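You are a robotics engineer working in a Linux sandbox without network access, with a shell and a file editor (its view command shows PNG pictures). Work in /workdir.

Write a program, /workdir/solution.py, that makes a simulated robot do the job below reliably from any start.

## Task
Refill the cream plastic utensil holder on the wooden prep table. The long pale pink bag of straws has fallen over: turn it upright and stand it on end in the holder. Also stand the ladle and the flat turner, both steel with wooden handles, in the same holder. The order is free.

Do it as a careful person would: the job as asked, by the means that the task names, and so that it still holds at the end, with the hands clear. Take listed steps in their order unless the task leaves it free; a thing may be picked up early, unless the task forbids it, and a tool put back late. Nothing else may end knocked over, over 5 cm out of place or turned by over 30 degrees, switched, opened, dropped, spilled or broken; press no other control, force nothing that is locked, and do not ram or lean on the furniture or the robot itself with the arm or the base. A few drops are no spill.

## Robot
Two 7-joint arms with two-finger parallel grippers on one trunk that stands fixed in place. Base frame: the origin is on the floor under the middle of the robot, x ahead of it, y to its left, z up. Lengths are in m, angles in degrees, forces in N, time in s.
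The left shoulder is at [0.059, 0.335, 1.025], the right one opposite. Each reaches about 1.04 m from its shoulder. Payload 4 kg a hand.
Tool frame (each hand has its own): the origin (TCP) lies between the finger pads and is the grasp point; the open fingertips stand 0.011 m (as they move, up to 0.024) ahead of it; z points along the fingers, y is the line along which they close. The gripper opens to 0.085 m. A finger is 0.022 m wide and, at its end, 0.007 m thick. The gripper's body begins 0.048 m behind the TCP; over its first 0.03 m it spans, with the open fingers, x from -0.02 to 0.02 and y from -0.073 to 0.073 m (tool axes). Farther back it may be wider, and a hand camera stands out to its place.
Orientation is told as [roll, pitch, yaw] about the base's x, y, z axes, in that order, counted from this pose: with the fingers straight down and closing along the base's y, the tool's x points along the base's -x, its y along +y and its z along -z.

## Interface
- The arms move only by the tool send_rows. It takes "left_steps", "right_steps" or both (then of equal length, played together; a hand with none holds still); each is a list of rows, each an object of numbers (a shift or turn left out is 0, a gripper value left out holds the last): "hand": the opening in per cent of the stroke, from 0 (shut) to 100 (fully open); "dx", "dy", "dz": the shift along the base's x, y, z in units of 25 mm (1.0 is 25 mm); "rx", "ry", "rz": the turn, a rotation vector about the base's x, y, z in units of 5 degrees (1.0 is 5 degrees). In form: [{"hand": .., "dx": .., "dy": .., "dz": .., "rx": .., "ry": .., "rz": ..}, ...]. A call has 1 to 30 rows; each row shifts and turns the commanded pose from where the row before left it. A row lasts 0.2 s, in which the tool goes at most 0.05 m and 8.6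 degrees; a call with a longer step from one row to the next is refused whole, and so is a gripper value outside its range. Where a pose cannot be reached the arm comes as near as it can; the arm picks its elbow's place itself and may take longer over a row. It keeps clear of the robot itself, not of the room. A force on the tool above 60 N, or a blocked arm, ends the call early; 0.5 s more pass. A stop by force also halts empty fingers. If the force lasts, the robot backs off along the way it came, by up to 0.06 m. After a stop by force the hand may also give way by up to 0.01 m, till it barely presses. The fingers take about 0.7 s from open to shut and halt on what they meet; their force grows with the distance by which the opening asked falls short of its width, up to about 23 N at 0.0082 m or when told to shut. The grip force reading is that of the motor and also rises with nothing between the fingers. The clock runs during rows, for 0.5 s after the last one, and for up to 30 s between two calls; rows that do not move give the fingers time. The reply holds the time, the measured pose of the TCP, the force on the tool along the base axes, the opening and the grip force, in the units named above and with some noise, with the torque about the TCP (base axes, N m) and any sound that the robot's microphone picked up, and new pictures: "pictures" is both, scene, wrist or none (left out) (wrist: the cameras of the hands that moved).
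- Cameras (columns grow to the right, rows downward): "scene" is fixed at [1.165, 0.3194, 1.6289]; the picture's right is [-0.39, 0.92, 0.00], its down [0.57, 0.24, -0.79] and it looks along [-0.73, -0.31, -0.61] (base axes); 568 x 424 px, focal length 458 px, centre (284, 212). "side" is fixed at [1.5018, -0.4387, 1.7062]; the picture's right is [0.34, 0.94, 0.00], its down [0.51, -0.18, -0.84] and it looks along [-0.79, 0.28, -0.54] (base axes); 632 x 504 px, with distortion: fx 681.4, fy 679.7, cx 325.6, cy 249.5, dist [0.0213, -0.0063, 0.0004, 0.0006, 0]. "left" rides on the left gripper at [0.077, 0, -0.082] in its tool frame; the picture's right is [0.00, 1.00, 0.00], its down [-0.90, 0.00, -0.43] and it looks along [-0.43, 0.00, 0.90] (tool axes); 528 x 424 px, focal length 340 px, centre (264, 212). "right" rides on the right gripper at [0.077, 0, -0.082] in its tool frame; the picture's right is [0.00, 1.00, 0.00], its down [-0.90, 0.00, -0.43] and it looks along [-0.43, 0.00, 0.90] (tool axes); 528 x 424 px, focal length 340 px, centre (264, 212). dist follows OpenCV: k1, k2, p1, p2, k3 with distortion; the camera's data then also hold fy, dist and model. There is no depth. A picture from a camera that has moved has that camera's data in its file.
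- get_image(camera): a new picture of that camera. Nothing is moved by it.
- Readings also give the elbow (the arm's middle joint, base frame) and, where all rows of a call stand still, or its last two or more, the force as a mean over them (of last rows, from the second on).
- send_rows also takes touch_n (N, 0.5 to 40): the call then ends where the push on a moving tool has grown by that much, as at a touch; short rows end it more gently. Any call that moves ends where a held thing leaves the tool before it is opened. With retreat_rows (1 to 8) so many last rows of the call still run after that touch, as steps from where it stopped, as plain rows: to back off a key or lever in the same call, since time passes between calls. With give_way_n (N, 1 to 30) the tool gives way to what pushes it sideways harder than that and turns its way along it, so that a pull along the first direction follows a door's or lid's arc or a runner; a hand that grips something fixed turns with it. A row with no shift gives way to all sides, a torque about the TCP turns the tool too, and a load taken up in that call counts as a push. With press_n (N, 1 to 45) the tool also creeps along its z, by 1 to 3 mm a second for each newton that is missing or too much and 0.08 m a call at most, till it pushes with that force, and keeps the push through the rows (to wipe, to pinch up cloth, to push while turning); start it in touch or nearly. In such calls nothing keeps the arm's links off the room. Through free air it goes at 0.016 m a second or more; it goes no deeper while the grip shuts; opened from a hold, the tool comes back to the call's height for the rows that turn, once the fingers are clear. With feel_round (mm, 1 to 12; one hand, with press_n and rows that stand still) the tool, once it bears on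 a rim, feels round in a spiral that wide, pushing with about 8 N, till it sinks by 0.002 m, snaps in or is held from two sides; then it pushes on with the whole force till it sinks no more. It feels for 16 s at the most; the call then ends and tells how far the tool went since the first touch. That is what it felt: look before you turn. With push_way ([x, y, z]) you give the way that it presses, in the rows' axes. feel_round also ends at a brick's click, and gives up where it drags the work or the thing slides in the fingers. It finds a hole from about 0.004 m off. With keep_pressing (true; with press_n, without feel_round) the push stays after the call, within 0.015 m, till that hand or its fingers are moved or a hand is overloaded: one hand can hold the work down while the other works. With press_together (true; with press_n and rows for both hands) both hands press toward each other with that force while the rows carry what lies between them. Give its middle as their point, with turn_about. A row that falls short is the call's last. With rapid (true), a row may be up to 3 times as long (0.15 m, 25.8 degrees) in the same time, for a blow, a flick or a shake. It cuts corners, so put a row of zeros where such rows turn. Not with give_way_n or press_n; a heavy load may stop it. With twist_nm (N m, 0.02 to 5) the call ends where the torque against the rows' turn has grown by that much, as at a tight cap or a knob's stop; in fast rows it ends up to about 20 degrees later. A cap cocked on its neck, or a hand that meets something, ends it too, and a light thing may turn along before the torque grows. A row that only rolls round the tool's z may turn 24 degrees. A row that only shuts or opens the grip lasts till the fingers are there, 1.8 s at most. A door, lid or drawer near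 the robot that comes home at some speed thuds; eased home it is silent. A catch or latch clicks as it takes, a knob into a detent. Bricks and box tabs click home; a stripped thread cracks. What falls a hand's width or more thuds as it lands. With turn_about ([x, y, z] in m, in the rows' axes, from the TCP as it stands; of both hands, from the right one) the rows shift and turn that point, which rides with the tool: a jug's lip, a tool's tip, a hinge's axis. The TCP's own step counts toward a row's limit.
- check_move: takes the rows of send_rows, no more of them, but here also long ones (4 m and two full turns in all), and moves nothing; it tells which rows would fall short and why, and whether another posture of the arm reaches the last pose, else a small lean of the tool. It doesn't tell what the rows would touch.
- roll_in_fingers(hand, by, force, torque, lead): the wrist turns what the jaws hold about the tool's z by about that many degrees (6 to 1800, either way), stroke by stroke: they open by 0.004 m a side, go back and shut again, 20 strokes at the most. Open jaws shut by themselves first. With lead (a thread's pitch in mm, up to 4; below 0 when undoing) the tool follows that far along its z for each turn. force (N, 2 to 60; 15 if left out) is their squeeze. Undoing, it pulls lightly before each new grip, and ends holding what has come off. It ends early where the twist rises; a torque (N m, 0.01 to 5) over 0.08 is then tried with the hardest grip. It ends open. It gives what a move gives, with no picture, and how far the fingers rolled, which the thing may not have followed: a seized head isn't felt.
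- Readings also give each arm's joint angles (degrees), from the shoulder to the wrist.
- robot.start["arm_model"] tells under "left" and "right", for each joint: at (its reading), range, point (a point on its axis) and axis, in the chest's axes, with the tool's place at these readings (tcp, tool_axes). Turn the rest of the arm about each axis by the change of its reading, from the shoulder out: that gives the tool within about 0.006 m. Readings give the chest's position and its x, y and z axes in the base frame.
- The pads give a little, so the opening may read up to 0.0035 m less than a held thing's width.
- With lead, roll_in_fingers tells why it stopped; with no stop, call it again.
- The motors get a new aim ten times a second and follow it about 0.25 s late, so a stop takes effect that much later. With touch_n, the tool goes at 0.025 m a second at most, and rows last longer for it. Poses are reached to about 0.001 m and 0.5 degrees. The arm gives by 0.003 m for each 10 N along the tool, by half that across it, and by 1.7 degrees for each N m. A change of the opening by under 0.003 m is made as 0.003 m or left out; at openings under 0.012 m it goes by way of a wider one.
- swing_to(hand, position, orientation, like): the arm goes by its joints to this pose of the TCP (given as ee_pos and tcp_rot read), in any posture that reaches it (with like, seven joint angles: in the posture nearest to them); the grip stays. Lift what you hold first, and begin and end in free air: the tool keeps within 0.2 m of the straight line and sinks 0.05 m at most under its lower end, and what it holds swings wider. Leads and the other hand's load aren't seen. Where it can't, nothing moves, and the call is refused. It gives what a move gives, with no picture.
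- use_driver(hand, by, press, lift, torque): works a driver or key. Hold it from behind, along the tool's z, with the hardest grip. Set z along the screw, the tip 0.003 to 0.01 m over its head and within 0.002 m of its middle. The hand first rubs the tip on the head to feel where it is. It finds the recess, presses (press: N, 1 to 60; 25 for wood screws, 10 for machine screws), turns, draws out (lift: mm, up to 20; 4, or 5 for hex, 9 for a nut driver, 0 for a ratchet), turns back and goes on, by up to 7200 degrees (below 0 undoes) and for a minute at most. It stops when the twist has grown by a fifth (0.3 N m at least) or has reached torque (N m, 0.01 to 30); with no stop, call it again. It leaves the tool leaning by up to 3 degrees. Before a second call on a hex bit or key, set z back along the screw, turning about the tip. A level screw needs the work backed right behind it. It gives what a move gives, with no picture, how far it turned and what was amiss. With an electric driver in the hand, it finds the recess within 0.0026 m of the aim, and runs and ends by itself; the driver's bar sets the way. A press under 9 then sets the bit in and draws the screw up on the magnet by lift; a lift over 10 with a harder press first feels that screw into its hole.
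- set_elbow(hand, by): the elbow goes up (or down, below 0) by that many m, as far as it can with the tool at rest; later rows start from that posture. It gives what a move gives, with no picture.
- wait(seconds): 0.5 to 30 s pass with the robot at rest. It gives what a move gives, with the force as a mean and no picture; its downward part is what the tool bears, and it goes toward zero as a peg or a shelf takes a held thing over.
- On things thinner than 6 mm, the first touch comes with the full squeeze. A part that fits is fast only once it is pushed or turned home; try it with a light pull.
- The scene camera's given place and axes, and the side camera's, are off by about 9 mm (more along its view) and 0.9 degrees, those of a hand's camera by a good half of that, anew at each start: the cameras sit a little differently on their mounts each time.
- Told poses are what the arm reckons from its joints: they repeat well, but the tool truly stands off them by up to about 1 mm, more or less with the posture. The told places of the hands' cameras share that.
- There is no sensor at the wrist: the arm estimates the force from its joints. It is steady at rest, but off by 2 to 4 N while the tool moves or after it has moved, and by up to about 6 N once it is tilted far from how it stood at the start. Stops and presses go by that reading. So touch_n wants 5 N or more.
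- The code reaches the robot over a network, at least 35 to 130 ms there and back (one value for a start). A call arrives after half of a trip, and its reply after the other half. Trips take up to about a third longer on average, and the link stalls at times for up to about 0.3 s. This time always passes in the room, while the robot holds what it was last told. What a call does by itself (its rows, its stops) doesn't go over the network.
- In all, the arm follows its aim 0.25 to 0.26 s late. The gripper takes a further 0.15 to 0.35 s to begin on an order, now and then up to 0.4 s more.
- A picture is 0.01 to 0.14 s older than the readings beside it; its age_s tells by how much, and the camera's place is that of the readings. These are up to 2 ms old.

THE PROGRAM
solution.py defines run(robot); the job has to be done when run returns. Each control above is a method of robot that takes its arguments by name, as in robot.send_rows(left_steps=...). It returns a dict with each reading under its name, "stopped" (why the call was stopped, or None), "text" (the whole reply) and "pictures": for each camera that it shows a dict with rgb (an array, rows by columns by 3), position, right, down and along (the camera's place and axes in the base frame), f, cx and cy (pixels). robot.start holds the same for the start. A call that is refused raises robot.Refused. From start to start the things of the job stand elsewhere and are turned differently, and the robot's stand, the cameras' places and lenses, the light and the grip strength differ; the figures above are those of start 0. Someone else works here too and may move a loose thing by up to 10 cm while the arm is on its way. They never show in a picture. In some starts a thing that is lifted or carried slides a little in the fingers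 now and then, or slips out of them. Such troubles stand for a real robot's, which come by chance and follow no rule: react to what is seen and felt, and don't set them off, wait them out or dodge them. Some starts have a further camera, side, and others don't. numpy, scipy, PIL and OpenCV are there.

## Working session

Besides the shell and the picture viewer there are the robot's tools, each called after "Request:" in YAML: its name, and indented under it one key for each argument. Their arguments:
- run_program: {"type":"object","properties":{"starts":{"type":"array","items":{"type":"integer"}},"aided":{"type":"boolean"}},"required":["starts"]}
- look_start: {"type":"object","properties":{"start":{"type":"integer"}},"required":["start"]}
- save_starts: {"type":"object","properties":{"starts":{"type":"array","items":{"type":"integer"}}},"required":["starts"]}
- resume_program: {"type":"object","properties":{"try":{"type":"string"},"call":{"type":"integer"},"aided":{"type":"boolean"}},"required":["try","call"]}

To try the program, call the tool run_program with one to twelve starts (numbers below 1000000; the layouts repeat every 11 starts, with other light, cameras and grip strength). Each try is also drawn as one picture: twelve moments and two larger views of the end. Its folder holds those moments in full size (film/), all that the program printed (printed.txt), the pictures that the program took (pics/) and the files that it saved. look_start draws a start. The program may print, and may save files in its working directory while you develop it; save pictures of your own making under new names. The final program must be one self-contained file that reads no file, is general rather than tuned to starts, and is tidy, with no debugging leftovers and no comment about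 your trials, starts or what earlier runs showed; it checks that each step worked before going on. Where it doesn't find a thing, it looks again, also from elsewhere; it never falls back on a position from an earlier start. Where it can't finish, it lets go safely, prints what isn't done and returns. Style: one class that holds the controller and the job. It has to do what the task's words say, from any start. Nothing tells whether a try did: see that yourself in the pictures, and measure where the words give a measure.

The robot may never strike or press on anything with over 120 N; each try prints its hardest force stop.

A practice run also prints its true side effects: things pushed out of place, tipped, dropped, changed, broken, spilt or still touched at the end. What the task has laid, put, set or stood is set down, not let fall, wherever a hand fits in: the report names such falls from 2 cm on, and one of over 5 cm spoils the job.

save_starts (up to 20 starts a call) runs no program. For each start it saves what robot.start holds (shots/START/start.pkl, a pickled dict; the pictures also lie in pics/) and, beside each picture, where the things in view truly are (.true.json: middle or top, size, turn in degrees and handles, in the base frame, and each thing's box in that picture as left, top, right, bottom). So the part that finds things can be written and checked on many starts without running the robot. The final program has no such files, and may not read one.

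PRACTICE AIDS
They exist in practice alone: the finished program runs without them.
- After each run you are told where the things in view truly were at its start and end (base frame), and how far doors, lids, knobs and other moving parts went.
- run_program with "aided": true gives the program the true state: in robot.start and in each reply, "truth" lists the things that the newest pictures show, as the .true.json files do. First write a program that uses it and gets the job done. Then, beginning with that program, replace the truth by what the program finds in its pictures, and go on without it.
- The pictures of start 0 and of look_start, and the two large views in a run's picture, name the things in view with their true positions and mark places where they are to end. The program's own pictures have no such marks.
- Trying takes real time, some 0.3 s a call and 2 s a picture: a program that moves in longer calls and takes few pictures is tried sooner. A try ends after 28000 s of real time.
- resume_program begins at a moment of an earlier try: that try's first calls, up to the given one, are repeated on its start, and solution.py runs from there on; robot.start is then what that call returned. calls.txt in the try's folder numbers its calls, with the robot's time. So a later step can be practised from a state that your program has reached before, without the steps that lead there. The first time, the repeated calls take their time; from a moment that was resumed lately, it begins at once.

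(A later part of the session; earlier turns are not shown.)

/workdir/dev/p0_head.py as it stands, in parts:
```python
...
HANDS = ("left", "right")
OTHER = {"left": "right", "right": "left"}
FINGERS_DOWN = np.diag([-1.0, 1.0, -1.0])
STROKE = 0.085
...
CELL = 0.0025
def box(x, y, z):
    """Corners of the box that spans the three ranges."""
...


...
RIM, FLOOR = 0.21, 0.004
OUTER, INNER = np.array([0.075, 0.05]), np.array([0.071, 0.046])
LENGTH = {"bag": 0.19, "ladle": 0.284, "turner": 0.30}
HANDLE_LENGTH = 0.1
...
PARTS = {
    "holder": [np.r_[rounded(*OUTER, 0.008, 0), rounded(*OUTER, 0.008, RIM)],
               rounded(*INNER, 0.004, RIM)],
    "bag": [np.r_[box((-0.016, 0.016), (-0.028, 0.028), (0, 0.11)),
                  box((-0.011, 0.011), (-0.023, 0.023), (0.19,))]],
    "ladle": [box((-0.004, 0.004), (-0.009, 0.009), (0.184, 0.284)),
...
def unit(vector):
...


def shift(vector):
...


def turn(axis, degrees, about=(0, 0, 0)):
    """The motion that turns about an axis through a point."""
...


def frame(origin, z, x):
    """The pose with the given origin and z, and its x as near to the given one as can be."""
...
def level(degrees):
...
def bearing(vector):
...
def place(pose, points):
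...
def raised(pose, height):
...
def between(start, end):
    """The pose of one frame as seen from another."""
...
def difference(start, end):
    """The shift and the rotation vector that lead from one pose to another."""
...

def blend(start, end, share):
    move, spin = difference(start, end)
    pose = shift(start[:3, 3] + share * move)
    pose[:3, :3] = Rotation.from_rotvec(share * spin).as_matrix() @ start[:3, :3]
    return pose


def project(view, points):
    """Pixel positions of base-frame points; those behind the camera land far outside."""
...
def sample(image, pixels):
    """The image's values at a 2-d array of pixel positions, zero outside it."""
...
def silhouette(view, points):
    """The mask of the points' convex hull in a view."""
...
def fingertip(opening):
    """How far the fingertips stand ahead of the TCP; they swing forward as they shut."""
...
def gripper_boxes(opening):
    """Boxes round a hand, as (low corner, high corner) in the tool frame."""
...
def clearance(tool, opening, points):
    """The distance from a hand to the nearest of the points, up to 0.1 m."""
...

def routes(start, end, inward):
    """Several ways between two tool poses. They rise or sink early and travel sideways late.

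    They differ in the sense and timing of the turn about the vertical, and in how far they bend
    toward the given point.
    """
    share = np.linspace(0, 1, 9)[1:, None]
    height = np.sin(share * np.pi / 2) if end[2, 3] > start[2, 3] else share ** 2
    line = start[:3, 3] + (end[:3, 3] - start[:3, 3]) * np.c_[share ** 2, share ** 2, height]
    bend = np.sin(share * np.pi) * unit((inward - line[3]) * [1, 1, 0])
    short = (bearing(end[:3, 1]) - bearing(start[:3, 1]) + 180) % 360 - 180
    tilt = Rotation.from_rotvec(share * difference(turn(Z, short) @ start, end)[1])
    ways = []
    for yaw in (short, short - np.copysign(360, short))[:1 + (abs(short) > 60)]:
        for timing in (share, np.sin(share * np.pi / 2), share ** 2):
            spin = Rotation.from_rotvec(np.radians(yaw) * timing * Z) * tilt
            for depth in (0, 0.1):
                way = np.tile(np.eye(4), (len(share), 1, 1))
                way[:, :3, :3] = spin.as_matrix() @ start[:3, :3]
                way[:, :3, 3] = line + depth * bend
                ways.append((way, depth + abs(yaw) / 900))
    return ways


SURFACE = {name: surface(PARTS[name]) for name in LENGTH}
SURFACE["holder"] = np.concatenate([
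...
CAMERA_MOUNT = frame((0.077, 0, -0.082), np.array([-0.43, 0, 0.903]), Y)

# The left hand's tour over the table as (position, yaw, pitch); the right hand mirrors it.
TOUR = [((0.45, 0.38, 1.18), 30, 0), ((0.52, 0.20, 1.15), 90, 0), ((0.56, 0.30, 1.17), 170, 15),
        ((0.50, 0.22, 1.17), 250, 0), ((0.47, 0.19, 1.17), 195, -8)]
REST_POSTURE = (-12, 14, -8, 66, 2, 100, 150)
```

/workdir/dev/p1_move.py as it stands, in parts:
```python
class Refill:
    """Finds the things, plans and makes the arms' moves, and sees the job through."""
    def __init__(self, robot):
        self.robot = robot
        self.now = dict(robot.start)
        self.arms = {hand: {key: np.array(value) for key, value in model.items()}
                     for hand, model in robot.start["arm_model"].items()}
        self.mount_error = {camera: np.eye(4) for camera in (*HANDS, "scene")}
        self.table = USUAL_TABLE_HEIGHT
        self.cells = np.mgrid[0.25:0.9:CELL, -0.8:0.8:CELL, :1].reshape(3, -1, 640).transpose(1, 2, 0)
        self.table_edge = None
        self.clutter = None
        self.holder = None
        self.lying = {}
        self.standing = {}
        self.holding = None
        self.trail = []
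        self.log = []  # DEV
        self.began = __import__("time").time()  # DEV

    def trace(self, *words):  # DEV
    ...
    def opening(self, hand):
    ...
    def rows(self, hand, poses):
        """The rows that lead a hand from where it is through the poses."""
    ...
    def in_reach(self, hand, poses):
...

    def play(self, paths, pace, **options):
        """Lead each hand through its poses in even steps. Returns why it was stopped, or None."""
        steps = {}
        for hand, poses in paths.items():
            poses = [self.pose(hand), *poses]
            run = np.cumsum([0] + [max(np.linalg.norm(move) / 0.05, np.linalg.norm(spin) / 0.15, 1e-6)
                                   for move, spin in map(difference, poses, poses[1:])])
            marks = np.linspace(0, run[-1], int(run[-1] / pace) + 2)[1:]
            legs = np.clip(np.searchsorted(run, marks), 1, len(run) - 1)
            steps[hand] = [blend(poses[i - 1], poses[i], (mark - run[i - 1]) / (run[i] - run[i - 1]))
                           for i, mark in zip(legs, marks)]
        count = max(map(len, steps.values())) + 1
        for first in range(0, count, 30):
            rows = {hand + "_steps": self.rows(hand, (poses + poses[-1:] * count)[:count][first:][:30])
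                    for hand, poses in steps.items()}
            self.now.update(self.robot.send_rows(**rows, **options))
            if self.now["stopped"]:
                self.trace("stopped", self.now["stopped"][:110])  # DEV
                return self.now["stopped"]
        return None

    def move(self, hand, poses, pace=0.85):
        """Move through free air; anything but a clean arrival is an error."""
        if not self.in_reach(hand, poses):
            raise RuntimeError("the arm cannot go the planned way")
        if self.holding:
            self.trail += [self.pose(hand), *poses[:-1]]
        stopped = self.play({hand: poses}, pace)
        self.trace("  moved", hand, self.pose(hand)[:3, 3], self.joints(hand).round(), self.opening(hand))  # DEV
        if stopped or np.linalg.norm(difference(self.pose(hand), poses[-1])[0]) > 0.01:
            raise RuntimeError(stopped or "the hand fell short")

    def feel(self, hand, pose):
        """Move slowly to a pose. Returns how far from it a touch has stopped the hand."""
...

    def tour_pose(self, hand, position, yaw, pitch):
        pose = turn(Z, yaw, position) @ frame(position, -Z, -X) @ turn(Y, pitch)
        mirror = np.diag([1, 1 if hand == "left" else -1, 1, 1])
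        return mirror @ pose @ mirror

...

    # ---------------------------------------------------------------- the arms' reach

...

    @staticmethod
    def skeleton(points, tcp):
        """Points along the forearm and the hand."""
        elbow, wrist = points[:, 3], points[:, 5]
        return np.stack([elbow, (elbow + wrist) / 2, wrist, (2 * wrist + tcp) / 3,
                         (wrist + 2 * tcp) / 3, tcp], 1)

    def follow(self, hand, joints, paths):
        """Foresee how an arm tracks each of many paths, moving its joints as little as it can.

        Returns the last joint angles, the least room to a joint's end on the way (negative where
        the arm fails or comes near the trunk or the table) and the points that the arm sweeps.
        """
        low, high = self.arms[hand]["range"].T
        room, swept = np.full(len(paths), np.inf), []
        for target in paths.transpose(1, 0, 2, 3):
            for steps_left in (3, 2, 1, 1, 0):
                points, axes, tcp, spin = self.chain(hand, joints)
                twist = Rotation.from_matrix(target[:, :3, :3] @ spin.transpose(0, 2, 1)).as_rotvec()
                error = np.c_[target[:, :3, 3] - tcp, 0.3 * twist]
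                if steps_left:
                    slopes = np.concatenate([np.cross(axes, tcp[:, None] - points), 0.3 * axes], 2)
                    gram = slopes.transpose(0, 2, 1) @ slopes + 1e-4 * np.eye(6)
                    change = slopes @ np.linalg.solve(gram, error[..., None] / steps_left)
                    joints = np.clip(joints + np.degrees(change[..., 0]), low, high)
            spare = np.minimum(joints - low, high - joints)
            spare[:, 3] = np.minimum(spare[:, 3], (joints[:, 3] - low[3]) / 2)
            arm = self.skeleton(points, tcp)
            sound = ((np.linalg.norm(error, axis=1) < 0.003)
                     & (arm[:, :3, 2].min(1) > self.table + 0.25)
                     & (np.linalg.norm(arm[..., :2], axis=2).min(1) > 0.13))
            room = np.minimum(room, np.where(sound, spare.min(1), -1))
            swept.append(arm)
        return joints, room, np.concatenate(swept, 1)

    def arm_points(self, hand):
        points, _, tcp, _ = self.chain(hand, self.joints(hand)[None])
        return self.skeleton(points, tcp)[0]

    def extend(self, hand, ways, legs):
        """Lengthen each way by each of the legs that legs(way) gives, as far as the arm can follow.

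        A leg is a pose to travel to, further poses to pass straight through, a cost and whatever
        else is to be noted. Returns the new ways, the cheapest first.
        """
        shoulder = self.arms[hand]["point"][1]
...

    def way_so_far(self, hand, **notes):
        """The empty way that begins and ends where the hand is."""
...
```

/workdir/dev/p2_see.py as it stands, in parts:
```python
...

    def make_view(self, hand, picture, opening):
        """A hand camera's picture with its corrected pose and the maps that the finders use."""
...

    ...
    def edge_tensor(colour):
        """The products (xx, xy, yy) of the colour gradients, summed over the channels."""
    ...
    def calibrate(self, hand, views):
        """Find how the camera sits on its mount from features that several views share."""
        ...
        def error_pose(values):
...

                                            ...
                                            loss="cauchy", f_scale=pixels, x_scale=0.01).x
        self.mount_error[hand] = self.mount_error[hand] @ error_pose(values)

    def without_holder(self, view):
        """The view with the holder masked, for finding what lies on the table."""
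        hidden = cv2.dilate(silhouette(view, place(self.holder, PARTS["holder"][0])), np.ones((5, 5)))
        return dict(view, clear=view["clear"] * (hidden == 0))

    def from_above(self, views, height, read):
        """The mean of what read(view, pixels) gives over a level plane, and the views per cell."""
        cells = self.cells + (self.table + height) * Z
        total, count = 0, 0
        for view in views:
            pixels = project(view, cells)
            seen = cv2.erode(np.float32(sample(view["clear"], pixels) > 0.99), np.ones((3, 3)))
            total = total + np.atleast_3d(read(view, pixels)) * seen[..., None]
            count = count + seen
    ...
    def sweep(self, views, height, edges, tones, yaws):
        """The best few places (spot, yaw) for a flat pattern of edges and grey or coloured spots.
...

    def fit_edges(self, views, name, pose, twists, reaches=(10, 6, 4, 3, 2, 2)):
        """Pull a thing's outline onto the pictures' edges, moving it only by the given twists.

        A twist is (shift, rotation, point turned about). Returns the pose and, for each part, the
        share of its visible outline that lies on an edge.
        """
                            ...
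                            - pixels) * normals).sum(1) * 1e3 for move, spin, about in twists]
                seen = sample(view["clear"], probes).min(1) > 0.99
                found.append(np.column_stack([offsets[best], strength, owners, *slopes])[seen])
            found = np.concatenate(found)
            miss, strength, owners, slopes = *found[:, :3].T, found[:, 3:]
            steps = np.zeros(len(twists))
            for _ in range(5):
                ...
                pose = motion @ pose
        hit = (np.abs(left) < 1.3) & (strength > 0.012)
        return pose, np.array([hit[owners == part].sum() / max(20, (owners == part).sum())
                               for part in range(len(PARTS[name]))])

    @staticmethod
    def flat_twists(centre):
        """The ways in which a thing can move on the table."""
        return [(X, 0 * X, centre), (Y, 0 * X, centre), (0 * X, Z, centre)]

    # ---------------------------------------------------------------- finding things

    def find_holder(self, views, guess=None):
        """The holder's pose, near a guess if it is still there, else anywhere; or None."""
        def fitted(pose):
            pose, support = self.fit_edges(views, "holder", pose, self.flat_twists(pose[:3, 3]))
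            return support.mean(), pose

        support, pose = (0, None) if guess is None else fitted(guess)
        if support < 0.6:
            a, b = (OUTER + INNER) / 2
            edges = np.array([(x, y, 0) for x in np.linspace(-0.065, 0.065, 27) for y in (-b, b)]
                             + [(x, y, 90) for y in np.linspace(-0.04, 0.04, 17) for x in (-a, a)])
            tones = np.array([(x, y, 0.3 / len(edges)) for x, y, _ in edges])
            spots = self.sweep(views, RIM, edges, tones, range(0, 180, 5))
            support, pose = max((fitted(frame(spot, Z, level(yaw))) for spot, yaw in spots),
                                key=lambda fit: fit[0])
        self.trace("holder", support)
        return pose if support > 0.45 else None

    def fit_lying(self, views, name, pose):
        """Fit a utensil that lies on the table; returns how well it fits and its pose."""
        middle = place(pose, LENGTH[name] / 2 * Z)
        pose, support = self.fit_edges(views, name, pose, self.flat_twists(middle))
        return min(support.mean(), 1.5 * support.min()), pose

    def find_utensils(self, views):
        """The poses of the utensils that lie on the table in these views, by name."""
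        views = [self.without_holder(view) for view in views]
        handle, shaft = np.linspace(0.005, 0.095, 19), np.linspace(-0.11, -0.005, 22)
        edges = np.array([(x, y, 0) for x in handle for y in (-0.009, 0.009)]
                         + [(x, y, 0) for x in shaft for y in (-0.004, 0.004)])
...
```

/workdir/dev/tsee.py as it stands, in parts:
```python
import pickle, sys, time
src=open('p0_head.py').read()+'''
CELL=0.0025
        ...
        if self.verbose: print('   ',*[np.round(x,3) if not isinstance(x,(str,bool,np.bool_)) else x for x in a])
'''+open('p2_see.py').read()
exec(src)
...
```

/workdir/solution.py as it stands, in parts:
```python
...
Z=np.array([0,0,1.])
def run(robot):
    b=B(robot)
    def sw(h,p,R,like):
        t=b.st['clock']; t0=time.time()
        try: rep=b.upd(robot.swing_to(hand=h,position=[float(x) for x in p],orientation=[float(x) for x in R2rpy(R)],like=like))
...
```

```bash
cd /workdir/dev; python3 - <<'E'
s=open('p0_head.py').read()
a=s.index('def routes'); b=s.index('SURFACE = {')
s=s[:a]+'''def routes(start, end, inward):
    """Several ways between two tool poses, each with a cost. They do their travelling up high.

    They differ in the sense and timing of the turn about the vertical, and in how far they bend
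    toward the given point.
    """
    share = np.linspace(0, 1, 9)[1:, None]
    early, late = np.sin(share * np.pi / 2), share ** 2
    shares = np.c_[late, late, early] if end[2, 3] > start[2, 3] else np.c_[early, early, late]
    line = start[:3, 3] + (end[:3, 3] - start[:3, 3]) * shares
    bend = np.sin(share * np.pi) * unit((inward - line[3]) * [1, 1, 0])
    short = (bearing(end[:3, 1]) - bearing(start[:3, 1]) + 180) % 360 - 180
    tilt = Rotation.from_rotvec(share * difference(turn(Z, short) @ start, end)[1])
    ways = []
    for yaw in (short, short - np.copysign(360, short))[:2 if abs(short) > 60 else 1]:
        for timing, depth in itertools.product((share, early, late), (0, 0.1)):
            way = np.tile(np.eye(4), (len(share), 1, 1))
            spin = Rotation.from_rotvec(np.radians(yaw) * timing * Z) * tilt
            way[:, :3, :3] = spin.as_matrix() @ start[:3, :3]
            way[:, :3, 3] = line + depth * bend
            ways.append((way, depth + abs(yaw) / 900))
    return ways


'''+s[b:]
s=s.replace('''def blend(start, end, share):''','''def apart(start, end):
    """How far two poses differ, a radian counting as 0.15 m."""
    move, spin = difference(start, end)
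    return np.linalg.norm(move) + 0.15 * np.linalg.norm(spin)


def blend(start, end, share):''')
s=s.replace('''# The left hand's tour''','''# How far the fingers open to take a thing, and how high the hand hovers over it and lifts it.
APPROACH = {"bag": STROKE, "ladle": 0.045, "turner": 0.045}
HOVER = 0.25
ENTRY = RIM + 0.04

# Pinched by its top, the soft bag hangs like this in the tool frame once the hand is tilted.
BAG_GRIP = turn(Y, -40) @ frame(0.171 * Z, -Z, -X)

# The left hand's tour''')
open('p0_head.py','w').write(s)

s=open('p1_move.py').read()
s=s.replace('''    def play(self, paths, pace, **options):''','''    def play(self, paths, pace, opening=None, **options):''')
s=s.replace('''            self.now.update(self.robot.send_rows(**rows, **options))
            if self.now["stopped"]:''','''            if opening is not None:
                for hand_rows in rows.values():
                    hand_rows[0]["hand"] = 100 * opening / STROKE
            self.now.update(self.robot.send_rows(**rows, **options))
            if self.now["stopped"]:''')
s=s.replace("def move(self, hand, poses, pace=0.85):","def move(self, hand, poses, pace=0.85, opening=None):").replace("stopped = self.play({hand: poses}, pace)","stopped = self.play({hand: poses}, pace, opening)")
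a=s.index('    def extend(')
s=s[:a]+'''    def way_so_far(self, hand):
        """The empty way, which begins and ends where the hand is."""
        return {"hand": hand, "end": self.pose(hand), "joints": self.joints(hand), "legs": [],
                "swept": self.arm_points(hand), "cost": 0}

    def extend(self, ways, options):
        """Lengthen ways of one hand by a leg, in every manner that the arm can follow.

        options(way) lists (poses, cost, notes): the hand travels to the first of the poses and
        then passes straight through the others. Returns the new ways, the cheapest first.
        """
        trials = [(way, np.array([*route, *poses[1:]]), cost + detour, dict(notes, poses=poses))
                  for way in ways for poses, cost, notes in options(way)
                  for route, detour in routes(way["end"], poses[0], self.arms[way["hand"]]["point"][1])]
        if not trials:
            return []
        outcomes = self.follow(ways[0]["hand"], np.array([trial[0]["joints"] for trial in trials]),
                               np.array([trial[1] for trial in trials]))
        longer = [dict(way, **notes, end=leg[-1], joints=joints, legs=way["legs"] + [leg],
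                       swept=np.r_[way["swept"], swept],
                       cost=way["cost"] + cost + (1 - min(room, 20) / 20) ** 2)
                  for (way, leg, cost, notes), joints, room, swept in zip(trials, *outcomes)
                  if room > 2]
        return sorted(longer, key=lambda way: way["cost"])
'''
a=s.index('    def tour_pose('); b=s.index('    # ---------------------------------------------------------------- the arms')
s=s[:a]+'''    @staticmethod
    def tour_pose(hand, position, yaw, pitch):
        pose = turn(Z, yaw, position) @ frame(position, -Z, -X) @ turn(Y, pitch)
        mirror = np.diag([1, 1 if hand == "left" else -1, 1, 1])
        return mirror @ pose @ mirror

    def rise(self, hand):
        """Lift a hand above everything on the table."""
        pose = self.pose(hand)
        if pose[2, 3] < self.table + 0.34:
            self.play({hand: [raised(pose, self.table + 0.36 - pose[2, 3])]}, 0.85)

    def travel(self, hand, goals, keep_off=()):
        """Take an empty hand to the best of some (pose, cost) where it is clear of given points."""
        ways = self.extend([self.way_so_far(hand)],
                           lambda _: [([goal], cost, {}) for goal, cost in goals])
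        other = spatial.cKDTree(self.arm_points(OTHER[hand]))
        avoided = spatial.cKDTree(np.array([*other.data, *keep_off]))
        ways = (way for way in ways if other.query(way["swept"][6:])[0].min() > 0.15
                and avoided.query(way["swept"][-6:])[0].min() > 0.18)
        for way in itertools.islice(ways, 12):
            if apart(self.pose(hand), way["end"]) < 0.02:
                return True
            if self.is_clear(self.pose(hand), way["legs"][0]) and self.in_reach(hand, way["legs"][0]):
                return not self.play({hand: way["legs"][0]}, 0.85, STROKE)
        return False

    def rest(self):
        """Bring the empty hands to their own sides, with the arms in their most relaxed posture."""
        for hand in HANDS:
            self.rise(hand)
        for hand in sorted(HANDS, key=lambda hand: -abs(self.pose(hand)[1, 3])):
            goal = self.tour_pose(hand, *TOUR[0])
            if not self.travel(hand, [(goal, 0)]) or np.abs(self.joints(hand) - REST).max() > 35:
                angles = Rotation.from_matrix(goal[:3, :3] @ FINGERS_DOWN).as_euler("xyz", True)
                self.now.update(self.robot.swing_to(hand=hand, position=goal[:3, 3].tolist(),
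                                                    orientation=angles.tolist(), like=REST))
            if self.opening(hand) < STROKE - 0.003:
                self.grip(hand, STROKE)

'''+s[b:]
open('p1_move.py','w').write(s)
s=open('p0_head.py').read().replace("REST_POSTURE = (-12, 14, -8, 66, 2, 100, 150)","REST = [-12, 14, -8, 66, 2, 100, 150]")
open('p0_head.py','w').write(s)

s=open('p2_see.py').read()
a=s.index('    def make_view'); b=s.index('    @staticmethod\n    def edge_tensor')
s=s[:a]+'''    def look(self, camera):
        reply = self.robot.get_image(camera=camera)
        self.log.append(dict(cam=camera, pic=reply["pictures"][camera], truth=reply.get("truth"), holder=self.holder, by=__import__("sys")._getframe(1).f_code.co_name, holding=self.holding, st={k: v for k, v in self.now.items() if k not in ("pictures", "text")}))  # DEV
        return self.make_view(camera, reply["pictures"][camera])

    def make_view(self, camera, picture):
        """A picture with its camera's corrected pose and the maps that the finders use."""
        told = shift(picture["position"])
        told[:3, :3] = np.c_[picture["right"], picture["down"], picture["along"]]
        view = {"camera": camera, "rgb": picture["rgb"], "pose": told @ self.mount_error[camera],
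                "f": picture["f"], "centre": np.array([picture["cx"], picture["cy"]]) - 0.5}
        view["clear"] = np.float32(self.hands_in(view) == 0)
        logs = np.log(cv2.GaussianBlur(np.float32(picture["rgb"]), (0, 0), 0.8) + 8)
        light, red, blue = logs[..., 1], logs[..., 0] - logs[..., 1], logs[..., 2] - logs[..., 1]
        view["colour"] = np.dstack([light, 2 * red, 2 * blue])
        view["edges"] = self.edge_tensor(view["colour"])
        lit = (light > np.log(60)) & (red < 0.6)
        wood = lit & (red > 0.1) & (red + blue < 0.05) & (blue < -0.15)
        view["wood"] = np.float32(wood)
        view["pink"] = np.float32(lit & (red > 0.04) & (blue > -0.13) & (red + blue > 0.055))
        view["grey"] = np.float32(lit * np.clip((0.4 - np.abs(red - blue)) / 0.25, 0, 1))
        darker, redder, bluer = (channel - np.median(channel[wood] if wood.any() else channel)
                                 for channel in (-light, red, blue))
        strange = ((darker > 0.9) | (redder > 0.3) | ((darker > 0.5) & (redder < 0.03))
                   | ((redder < -0.07) & ((darker > 0.15) | (bluer < 0))))
        view["clutter"] = cv2.morphologyEx(np.float32(strange), cv2.MORPH_CLOSE, np.ones((9, 9)))
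        return view

    def hands_in(self, view):
        """The mask of what the two hands hide in a view."""
        mask = np.zeros(view["rgb"].shape[:2], np.uint8)
        for hand in HANDS:
            if hand == view["camera"]:
                half, tip = self.opening(hand) / 2, fingertip(self.opening(hand))
                finger = np.r_[box((-0.012, 0.012), (half, half + 0.014), (tip, tip - 0.04)),
                               box((-0.02, 0.02), (half, half + 0.035), (tip - 0.04,)),
                               box((-0.02, 0.02), (0.005, 0.075), (-0.06,))]
                tool = view["pose"] @ np.linalg.inv(CAMERA_MOUNT @ self.mount_error[hand])
                parts = [place(tool, finger * [1, side, 1]) for side in (1, -1)]
            else:
                parts = [place(self.pose(hand), box(*span.T)) for span in gripper_boxes(self.opening(hand))]
            for part in parts:
                if place(np.linalg.inv(view["pose"]), part)[:, 2].min() > 0.01:
                    mask |= silhouette(view, part)
        return cv2.dilate(mask, np.ones((9, 9)))

'''+s[b:]
s=s.replace('''        self.mount_error[hand] = self.mount_error[hand] @ error_pose(values)
''','''        self.mount_error[hand] = self.mount_error[hand] @ error_pose(values)
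        for view in views:
            view["pose"] = view["pose"] @ error_pose(values)

    def align_scene_camera(self):
        """Shift the fixed camera so that it sees the holder where the hand cameras found it."""
        view = self.look("scene")
        right, down = view["pose"][:3, :2].T
        starts = [shift(a * right + b * down) @ self.holder
                  for a, b in itertools.product(np.linspace(-0.03, 0.03, 7), repeat=2)]
        support, seen = self.best_fit([view], "holder", starts, lambda _: self.shifts(right, down))
        offset = view["pose"][:3, :3].T @ (self.holder[:3, 3] - seen[:3, 3])
        self.trace("scene", support, offset)  # DEV
        self.mount_error["scene"] = self.mount_error["scene"] @ shift(offset)
''')
s=s.replace('''    @staticmethod
    def outline(view, name, pose):''','''    @staticmethod
    def outline(view, name, pose):''')
s=s.replace('''                seen = sample(view["clear"], probes).min(1) > 0.99
''','''                seen = sample(view["clear"], probes).min(1) > 0.99
                if name != "holder":
                    inside = np.abs(place(np.linalg.inv(self.holder), points)) < [*OUTER, RIM]
                    seen &= ~inside.all(1)
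''')
a=s.index('        hit = (np.abs(left)')
s=s[:a]+'''        hit = (np.abs(left) < 1.3) & (strength > 0.012)
        return pose, np.array([(hit[owners == part].sum(), (owners == part).sum())
                               for part in range(len(PARTS[name]))])

    def best_fit(self, views, name, starts, twists):
        """The best fit from any of the starting poses: how well the edges bear it out, and its pose."""
        def fitted(pose, reaches):
            pose, counts = self.fit_edges(views, name, pose, twists(pose), reaches)
            hits, seen = counts[counts[:, 1] >= min(12, counts[:, 1].max())].T
            shares = hits / np.maximum(seen, 20)
            return min(shares.mean(), 1.5 * shares.min()), pose

        if len(starts) > 4:
            rough = sorted((fitted(pose, (6, 3)) for pose in starts), key=lambda fit: -fit[0])
            starts = [pose for _, pose in rough[:4]]
        return max((fitted(pose, (10, 6, 4, 3, 2, 2)) for pose in starts), key=lambda fit: fit[0])

    @staticmethod
    def shifts(*ways):
        return [(way, 0 * way, 0 * way) for way in ways]

    def flat_twists(self, pose):
        """The ways in which a thing can move on the table."""
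        return self.shifts(X, Y) + [(0 * Z, Z, place(pose, 0.15 * Z))]

    def pink_points(self, views, points):
        """Those of a grid of points that two views or more show as pink, and none as anything else."""
        pink, seen = 0, 0
        for view in views:
            pixels = project(view, points.reshape(len(points), -1, 3))
            clear = sample(view["clear"], pixels) > 0.99
            pink, seen = pink + clear * (sample(view["pink"], pixels) > 0.5), seen + clear
        return points.reshape(-1, 3)[((pink == seen) & (pink >= 2)).ravel()]

    # ---------------------------------------------------------------- finding things

    def find_holder(self, views):
        """Update the holder's pose. Returns how far it has moved."""
        old = self.holder
        support, pose = (0, None) if old is None else self.best_fit(views, "holder", [old], self.flat_twists)
        if support < 0.7:
            a, b = (OUTER + INNER) / 2
            edges = np.array([(x, y, 0) for x in np.linspace(-0.065, 0.065, 27) for y in (-b, b)]
                             + [(x, y, 90) for y in np.linspace(-0.04, 0.04, 17) for x in (-a, a)])
            tones = np.array([(x, y, 0.3 / len(edges)) for x, y, _ in edges])
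            starts = [frame(spot, Z, level(yaw))
                      for spot, yaw in self.sweep(views, RIM, edges, tones, range(0, 180, 5))]
            support, pose = max((support, pose), self.best_fit(views, "holder", starts, self.flat_twists),
                                key=lambda fit: fit[0])
        self.trace("holder", support, pose[:3, 3], bearing(pose[:3, 0]))  # DEV
        if support < 0.4:
            raise RuntimeError("the holder is not to be seen")
        if old is not None and pose[:3, 0] @ old[:3, 0] < 0:
            pose = pose @ turn(Z, 180)
        self.holder = pose
        return 0 if old is None else apart(old, pose)

    def find_table(self, views):
        """Measure the table's height under the holder, and its outline."""
        self.holder = self.fit_edges(views, "holder", self.holder, self.shifts(X, Y, Z), (6, 3, 2))[0]
        self.table = self.holder[2, 3]
        wood = self.from_above(views, 0, lambda view, pixels: sample(view["wood"], pixels))[0]
        labels = ndimage.label(ndimage.binary_opening(wood[..., 0] > 0.7, iterations=4))[0]
        top = self.cells[labels == np.bincount(labels[labels > 0]).argmax()]
        self.table_edge = spatial.ConvexHull(top[:, :2]).equations
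        self.trace("table", self.table)  # DEV

    def over_table(self, points, margin):
        return (points[:, :2] @ self.table_edge[:, :2].T + self.table_edge[:, 2]).max(1) < -margin

    def find_utensils(self, views):
        """The poses of the utensils that lie on the table in these views, by name."""
        views = [self.without_holder(view) for view in views]
        handle, shaft = np.linspace(0.005, 0.095, 19), np.linspace(-0.11, -0.005, 22)
        edges = np.array([(x, y, 0) for x in handle for y in (-0.009, 0.009)]
                         + [(x, y, 0) for x in shaft for y in (-0.004, 0.004)])
        tones = np.array([(x, 0, 1 / 44) for x in shaft] + [(x, 0, -1 / 76) for x in handle]
                         + [(x, y, -1 / 176) for x in shaft for y in (-0.012, 0.012)])
        fits = []
        for spot, yaw in self.sweep(views, 0.005, edges, tones, range(0, 360, 4)):
            for name, face in (("turner", 1), ("ladle", 1), ("ladle", -1)):
                pose = frame(spot + 0.004 * Z, level(yaw), face * Z)
                pose = pose @ shift((HANDLE_LENGTH - LENGTH[name]) * Z)
                if face < 0:
                    pose = pose @ turn(Y, 4.8, LENGTH[name] * Z)
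                fits.append((*self.best_fit(views, name, [pose], self.flat_twists), name))
        found = {}
        for support, pose, name in sorted(fits, key=lambda fit: -fit[0]):
            taken = any(np.linalg.norm(pose[:3, 3] - other[:3, 3]) < 0.04 for other in found.values())
            if support > 0.55 and name not in found and not taken:
                found[name] = pose
                self.trace(name, support, pose[2, 0], place(pose, LENGTH[name] / 2 * Z), bearing(-pose[:3, 2]))  # DEV
        return found

    def find_bag(self, views, guess=None):
        """The pose of the bag lying on the table, or None. Its empty, paler end is the top."""
        def read(view, pixels):
            pink = sample(view["pink"], pixels)
            return np.dstack([pink, pink * sample(view["colour"], pixels)[..., 1:].sum(2)])

        maps = self.from_above([self.without_holder(view) for view in views], 0.018, read)[0]
        mask = ndimage.binary_opening(ndimage.binary_closing(maps[..., 0] > 0.5), iterations=2)
        labels = ndimage.label(mask)[0]
        for label in np.argsort(-np.bincount(labels.ravel())[1:])[:3] + 1:
            spots = self.cells[labels == label] + (self.table + 0.015) * Z
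            along = np.linalg.svd(spots - spots.mean(0), full_matrices=False)[2][0]
            run = spots @ along
            low, high = np.percentile(run, [0.5, 99.5])
            fuller = np.average(run, weights=maps[labels == label][:, 1]) - (low + high) / 2
            if 0.14 < high - low < 0.23 and 0.025 < len(spots) * CELL ** 2 / (high - low) < 0.08:
                if (-fuller if guess is None else along @ guess[:3, 2]) < 0:
                    along, run, high = -along, -run, -low
                top = spots[run > high - 0.04].mean(0)
                top += (high + 0.012 - top @ along) * along
                self.trace("bag", np.ptp(run), fuller, top - 0.095 * along, bearing(along))  # DEV
                return frame(top - LENGTH["bag"] * along, along, Z)
        return None

    def find_clutter(self, views):
        """Points that fill the other things on the table: what the views do not see through."""
        spots = self.cells[::4, ::4].reshape(-1, 3)
        spots = spots[self.over_table(spots, 0.01)]
        points = spots[:, None] + (self.table + np.arange(0.01, 0.26, 0.02))[:, None] * Z
        hits, seen = 0, 0
        for view in map(self.without_holder, views):
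            known = sum(silhouette(view, place(pose, part))
                        for name, pose in self.lying.items() for part in PARTS[name])
            clutter = view["clutter"] * (cv2.dilate(np.uint8(known + 0 * view["clear"]), np.ones((9, 9))) == 0)
            pixels = project(view, points)
            clear = sample(view["clear"], pixels) > 0.99
            hits, seen = hits + clear * (sample(clutter, pixels) > 0.5), seen + clear
        solid = (seen >= 3) & (hits >= 0.75 * seen)
        solid &= np.cumsum(~solid, axis=1) <= 3
        return points[np.cumsum(solid[:, ::-1], axis=1)[:, ::-1] > 0]

    def find_in_hand(self, views, name, hand, grip):
        """How a utensil sits in the fingers now: it may have slid or swung between the pads."""
        tool = self.pose(hand)
        pads, hinge = place(tool, 0.018 * Z), tool[:3, 1]

        def twists(pose):
            return self.shifts(pose[:3, 2]) + [(0 * Z, hinge, pads)]

        support, pose = self.best_fit(views, name, [tool @ grip], twists)
        if support < 0.65:
            starts = [turn(hinge, angle, pads) @ tool @ grip @ shift(slide * Z)
                      for angle in range(-45, 46, 3) for slide in (-0.03, -0.015, 0, 0.015)]
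            support, pose = self.best_fit(views, name, [pose, *starts], twists)
        self.trace("in hand", name, support, between(tool @ grip, pose)[:3, 3], np.degrees(difference(tool @ grip, pose)[1] @ hinge))  # DEV
        return between(tool, pose) if support > 0.4 else None

    def find_bag_in_air(self, views, centre):
        """Points in the part of the bag that is outside the holder, near the given place."""
        grid = np.mgrid[-0.16:0.16:0.005, -0.16:0.16:0.005, -0.25:0.05:0.005].transpose(1, 2, 3, 0)
        points = self.pink_points(views, centre + grid)
        inside = np.abs(place(np.linalg.inv(self.holder), points)) < [*OUTER, RIM + 0.005]
        return points[~inside.all(1)]

    def find_standing(self, views, name):
        """A thing's pose in the holder's frame if the views show it standing there, else None."""
        expected = self.standing.get(name)
        if name == "bag":
            mouth = np.mgrid[-0.068:0.068:0.004, -0.043:0.043:0.004, 0.12:0.2:0.004]
            mouth = place(self.holder, mouth.transpose(1, 2, 3, 0))
            tops = self.pink_points([view for view in views if view["pose"][2, 2] < -0.8], mouth)
            self.trace("bag in holder", len(tops), place(np.linalg.inv(self.holder), tops).mean(0) if len(tops) else None)  # DEV
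            if len(tops) < 40:
                return None
            top = place(np.linalg.inv(self.holder), tops.mean(0)) * [1, 1, 0]
            return frame(0.7 * top + FLOOR * Z, 0.3 * top + 0.16 * Z, X)

        def twists(pose):
            top = place(pose, (LENGTH[name] - 0.04) * Z)
            return self.shifts(X, Y) + [(0 * Z, axis, top) for axis in (X, Y)]

        fits = [(0, None)]
        if expected is not None:
            fits.append(self.best_fit(views, name, [self.holder @ expected], twists))
        if fits[-1][0] < 0.6:
            rim = SURFACE["holder"][SURFACE["holder"][:, 2] > RIM - 0.001] * [0.88, 0.82, 1]
            starts = [self.holder @ frame(foot, spot - foot, spot * [1, 1, 0])
                      for spot in rim for foot in (spot * [share, share, 0] for share in (0.5, -0.4))]
            fits.append(self.best_fit(views, name, [pose for pose in starts if self.is_free(name, pose)], twists))
        support, pose = max(fits, key=lambda fit: fit[0])
        self.trace(name, "in holder", support, between(self.holder, pose)[:3, 3], between(self.holder, pose)[:3, 2])  # DEV
        return between(self.holder, pose) if support > 0.55 and self.is_free(name, pose) else None

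    def is_free(self, name, pose):
        """Whether a handle at this pose is another than those known to stand in the holder."""
        handle = place(pose, 0.25 * Z)
        return all(np.linalg.norm(place(self.holder @ known, 0.25 * Z) - handle) > 0.012
                   for other, known in self.standing.items() if other not in (name, "bag"))
'''
s=s.replace("def fit_edges(self, views, name, pose, twists, reaches=(10, 6, 4, 3, 2, 2)):","def fit_edges(self, views, name, pose, twists, reaches):")
s=s.replace('''Returns the pose and, for each part, the
        share of its visible outline that lies on an edge.''','''Returns the pose and, for each part, how
        many points of its outline lie on an edge and how many are visible.''')
open('p2_see.py','w').write('\n'+s.lstrip('\n'))
E
cat > p3_plan.py <<'E'

    # ---------------------------------------------------------------- planning

    def obstacles(self, *left_out):
        """Points on everything that is on the table, but for the named things."""
        poses = {name: self.holder @ pose for name, pose in self.standing.items()}
        poses.update(self.lying, holder=self.holder)
        return np.concatenate([self.clutter] + [place(pose, SURFACE[name]) for name, pose in poses.items()
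                                                if name not in left_out and pose is not None])

    def is_clear(self, start, poses, name=None, grip=None):
        """Whether a hand, and what it holds, keep clear of the tall things along a path."""
        tall = self.obstacles(name)
        tall = tall[tall[:, 2] > self.table + 0.1]
        for before, after in zip([start, *poses], poses):
            for tool in (blend(before, after, share) for share in (0.25, 0.5, 0.75, 1)):
                if clearance(tool, STROKE, tall) < 0.012:
                    return False
                if name and spatial.distance.cdist(place(tool @ grip, SURFACE[name][::6]),
                                                   tall[::2]).min(initial=1) < 0.02:
                    return False
        return True

    def grasp(self, name, pose, distance, tilt, camera_side):
        """The tool's pose with the fingertips round a lying thing, at a distance from its top."""
        along = unit(pose[:3, 2] * [1, 1, 0])
        spot = place(pose, (LENGTH[name] - distance) * Z) - (0.011 if name == "bag" else 0.002) * Z
        tool = turn(np.cross(Z, along), tilt, spot) @ frame(spot + 0.024 * Z, -Z, camera_side * along)
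        return raised(tool, 0.011 * np.sin(np.radians(abs(tilt))))

    def top_grasps(self, name):
        """Grasps (distance, tilt, camera side, cost) by which a thing can be stood in the holder."""
        if name == "bag":
            return [(0.023, 0, 1, 0)]
        return [(0.035, tilt, 1, abs(tilt - 20) / 100) for tilt in (0, 10, 20, 30)]

    def middle_grasps(self, name):
        """Grasps by which a thing can be laid down elsewhere."""
        distances = (0.1, 0.08, 0.12, 0.06, 0.14) if name == "bag" else (0.085, 0.05, 0.02, 0.13, 0.17)
        return [(distance, tilt, side, 0.15 * rank + abs(tilt) / 100)
                for rank, distance in enumerate(distances) for tilt in (0, 15, -15) for side in (1, -1)]

    def picks(self, name, grasps, least_gap):
        """The options for taking up a lying thing."""
        options, obstacles = [], self.obstacles(name)
        for *shape, cost in grasps:
            tool = self.grasp(name, self.lying[name], *shape)
            gap = clearance(tool, APPROACH[name], obstacles)
            if gap > least_gap:
                options.append(([raised(tool, HOVER), tool, raised(tool, HOVER)],
                                cost + 40 * max(0, 0.025 - gap),
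                                {"shape": tuple(shape), "grip": between(tool, self.lying[name])}))
        return sorted(options, key=lambda option: option[1])[:6]

    def slots(self, name):
        """Poses in the holder's frame in which a thing will stay standing, each with a cost.

        The bag stands at one end. A utensil stands on its head at the other end and leans on a
        long wall; the ladle leans best with its bowl open to the middle.
        """
        if name == "bag":
            return [(turn(Z, end) @ shift([0.045, 0, RIM - 0.022]) @ turn(Y, 5)
                     @ frame(-0.171 * Z, Z, -X), 0) for end in (0, 180)]
        others = np.concatenate([np.empty((0, 3))] + [place(pose, SURFACE[other])
                                                      for other, pose in self.standing.items()])
        slots = []
        for wall, swing, face in itertools.product((1, -1), (0, 15, -15, 30, -30), (1, -1)):
            outward = level(90 * wall + swing)
            lean = 6 if name == "turner" else 8 if face < 0 else 13
            pose = turn(np.cross(Z, outward), lean) @ frame(0 * Z, Z, face * outward)
            pose = raised(pose, FLOOR - place(pose, SURFACE[name])[:, 2].min())
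            points = place(pose, SURFACE[name])
            at_rim = place(pose, box((-0.004, 0.004), (-0.009, 0.009), (RIM - pose[2, 3],)))
            pose[1, 3] = wall * (INNER[1] - 0.0015 - (wall * at_rim[:, 1]).max())
            choices = []
            for along in (-0.034, -0.029, -0.024, 0.024, 0.029, 0.034):
                low = (points + [along, pose[1, 3], 0])[points[:, 2] < 0.12]
                gaps = spatial.distance.cdist(low[:, :2], others[:, :2])
                gap = min((INNER - np.abs(low[:, :2])).min(),
                          gaps[low[:, 2:] < others[:, 2] + 0.003].min(initial=1) - 0.002)
                choices.append((gap, along))
            gap, pose[0, 3] = max(choices)
            slots.append((pose, 200 * max(0, 0.005 - gap) + abs(swing) / 100 + 0.4 * (lean > 10)))
        return slots

    def insertions(self, name, grip, slots):
        """The options for standing a held thing in the holder and drawing the hand away."""
        obstacles = self.obstacles(name, "holder") if name == "bag" else self.obstacles(name)
        options = []
        for slot, cost in slots:
            tool = self.holder @ slot @ np.linalg.inv(grip)
            away = raised(tool, 0.05) if name == "bag" else tool @ shift(-0.07 * Z)
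            gap = min(clearance(pose, 0.045, obstacles) for pose in (tool, away))
            in_turners_way = name == "ladle" and tool[:3, 2] @ (self.holder @ slot)[:3, 2] < -0.5 * abs(tool[2, 2]) - 1
            near_wall = (tool[:3, 2] * [1, 1, 0]) @ (self.holder @ slot)[:3, 2] < 0
            if gap > 0.003:
                options.append(([raised(tool, ENTRY), tool, away, raised(away, 0.13)],
                                cost + 40 * max(0, 0.012 - gap) + (name == "ladle" and near_wall),
                                {"slot": slot, "grip": grip}))
        return options

    def layings(self, name, grip):
        """The options for laying a held thing down nearby, where its top is easy to take."""
        pose, obstacles = self.lying[name], self.obstacles(name)
        ground = spatial.cKDTree(obstacles[:, :2])
        middle, steps = place(pose, LENGTH[name] / 2 * Z), np.linspace(-0.18, 0.18, 13)
        changes = [(5 * np.hypot(x, y) + 5 * max(x, 0) + abs(yaw) / 200, x, y, yaw)
                   for x, y, yaw in itertools.product(steps, steps, range(-150, 181, 30))]
        options = []
        for cost, x, y, yaw in sorted(changes):
            laid = shift([x, y, 0]) @ turn(Z, yaw, middle) @ pose
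            points, tool = place(laid, SURFACE[name][::4]), laid @ np.linalg.inv(grip)
            if (cost > 0 and self.over_table(points, 0.025).all()
                    and ground.query(points[:, :2])[0].min() > 0.025
                    and clearance(tool, APPROACH[name], obstacles) > 0.015
                    and clearance(self.grasp(name, laid, *self.top_grasps(name)[0][:3]),
                                  APPROACH[name], obstacles) > 0.035):
                options.append(([raised(tool, HOVER), tool, raised(tool, HOVER)], cost, {"laid": laid}))
                if len(options) == 5:
                    break
        return options

    def viewpoints(self, target, distance, elevations):
        """Tool poses whose camera looks at the target, upright or upside down."""
        for yaw, elevation, roll in itertools.product(range(0, 360, 15), elevations, (1, -1)):
            back = turn(level(yaw - 90), elevation)[:3, :3] @ level(yaw)
            camera = frame(target + distance * back, -back, roll * level(yaw + 90))
            yield camera @ np.linalg.inv(CAMERA_MOUNT)

    def post_watcher(self, way):
        """Put the idle hand where its camera sees the holder, and the held thing from the side."""
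        hand, hinge = OTHER[way["hand"]], way["end"][:3, 1]
        goals = []
        for tool in self.viewpoints(place(self.holder, (RIM + 0.05) * Z), 0.46, (20, 32, 44)):
            side_on = abs(np.cross(Z, tool[:3, 1]) @ hinge) if "slot" in way else 1
            if side_on > 0.45:
                goals.append((tool, 2 * max(0, 0.75 - side_on) + apart(self.pose(hand), tool) / 2))
        return self.travel(hand, goals, way["swept"])

    def choose(self, ways, name):
        """The best of the ways that is clear and within reach, with the other hand watching."""
        tries = 0
        for way in sorted(ways, key=lambda way: way["cost"])[:150]:
            *approach, carry = way["legs"]
            start = self.pose(way["hand"])
            if approach and not self.is_clear(start, approach[0][:8]):
                continue
            if not self.is_clear(approach[0][-1] if approach else start, carry[:8], name, way["grip"]):
                continue
            if self.post_watcher(way) and self.in_reach(way["hand"], np.concatenate(way["legs"])):
                self.trace("way", way["hand"], way["cost"], way.get("shape"), "heading", bearing(way["end"][:3, 2]), way["slot"][:3, 3] if "slot" in way else place(way["laid"], LENGTH[name] / 2 * Z))  # DEV
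                return way
            tries += 1
            if tries == 8:
                break
        return None

    def plan(self, name, picks, options):
        """Choose a hand and its whole way: to one of the picks, then to one of options(way)."""
        ways = []
        for hand in HANDS:
            distinct = {}
            for way in self.extend([self.way_so_far(hand)], lambda _: picks):
                if self.is_clear(self.pose(hand), way["legs"][0][:8]) if (way["shape"], way["joints"][6] > 0) not in distinct else False:
                    distinct[way["shape"], way["joints"][6] > 0] = way
            ways += self.extend(list(distinct.values()), options)
        return self.choose(ways, name)
E
cat > p4_job.py <<'E'

    # ---------------------------------------------------------------- the job

    def tour(self, offset):
        """Pictures of the whole table from both hands."""
        self.rest()
        views = [self.look(hand) for hand in HANDS]
        for position, yaw, pitch in TOUR[1:]:
            stop = np.add(position, offset)
            self.play({hand: [self.tour_pose(hand, stop, yaw, pitch)] for hand in HANDS}, 0.9)
            views += [self.look(hand) for hand in HANDS]
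        return views

    def take_stock(self):
        """Find the holder, what stands in it and what lies on the table, looking again if need be."""
        views = []
        for offset in ((0, 0, 0), (0, 0.16, 0.02), (-0.06, -0.04, 0.06)):
            first = not views and self.holder is None
            if first:
                views = [self.make_view(hand, self.robot.start["pictures"][hand]) for hand in HANDS]
            views += self.tour(offset)
            for hand in HANDS if first else ():
                self.calibrate(hand, [view for view in views if view["camera"] == hand])
            try:
                self.find_holder(views)
            except RuntimeError:
                continue
            if self.table_edge is None:
                self.find_table(views)
                self.align_scene_camera()
            found = dict(self.find_utensils(views), bag=self.find_bag(views))
            self.lying = {name: pose for name, pose in found.items() if pose is not None}
            self.clutter = self.find_clutter(views)
            self.standing = {name: pose for name, pose in self.standing.items() if name not in self.lying}
            missing = [name for name in LENGTH if name not in self.lying]
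            if not missing or self.check_standing(missing, self.look_into_holder()):
                return

    def look_into_holder(self):
        """Pictures of the holder's mouth from several sides, steeply from above."""
        views, target = [], place(self.holder, RIM * Z)
        for hand in sorted(HANDS, key=lambda hand: np.linalg.norm(self.pose(hand)[:3, 3] - target)):
            start = self.pose(hand)
            for _ in range(2):
                goals = [(tool, apart(start, tool)) for tool in self.viewpoints(target, 0.3, (65, 78))
                         if all(np.linalg.norm((tool @ CAMERA_MOUNT - view["pose"])[:3, 3]) > 0.11
                                for view in views)]
                if self.travel(hand, goals):
                    views.append(self.look(hand))
            if len(views) >= 2:
                break
            self.travel(hand, [(start, 0)])
        return views

    def check_standing(self, names, views):
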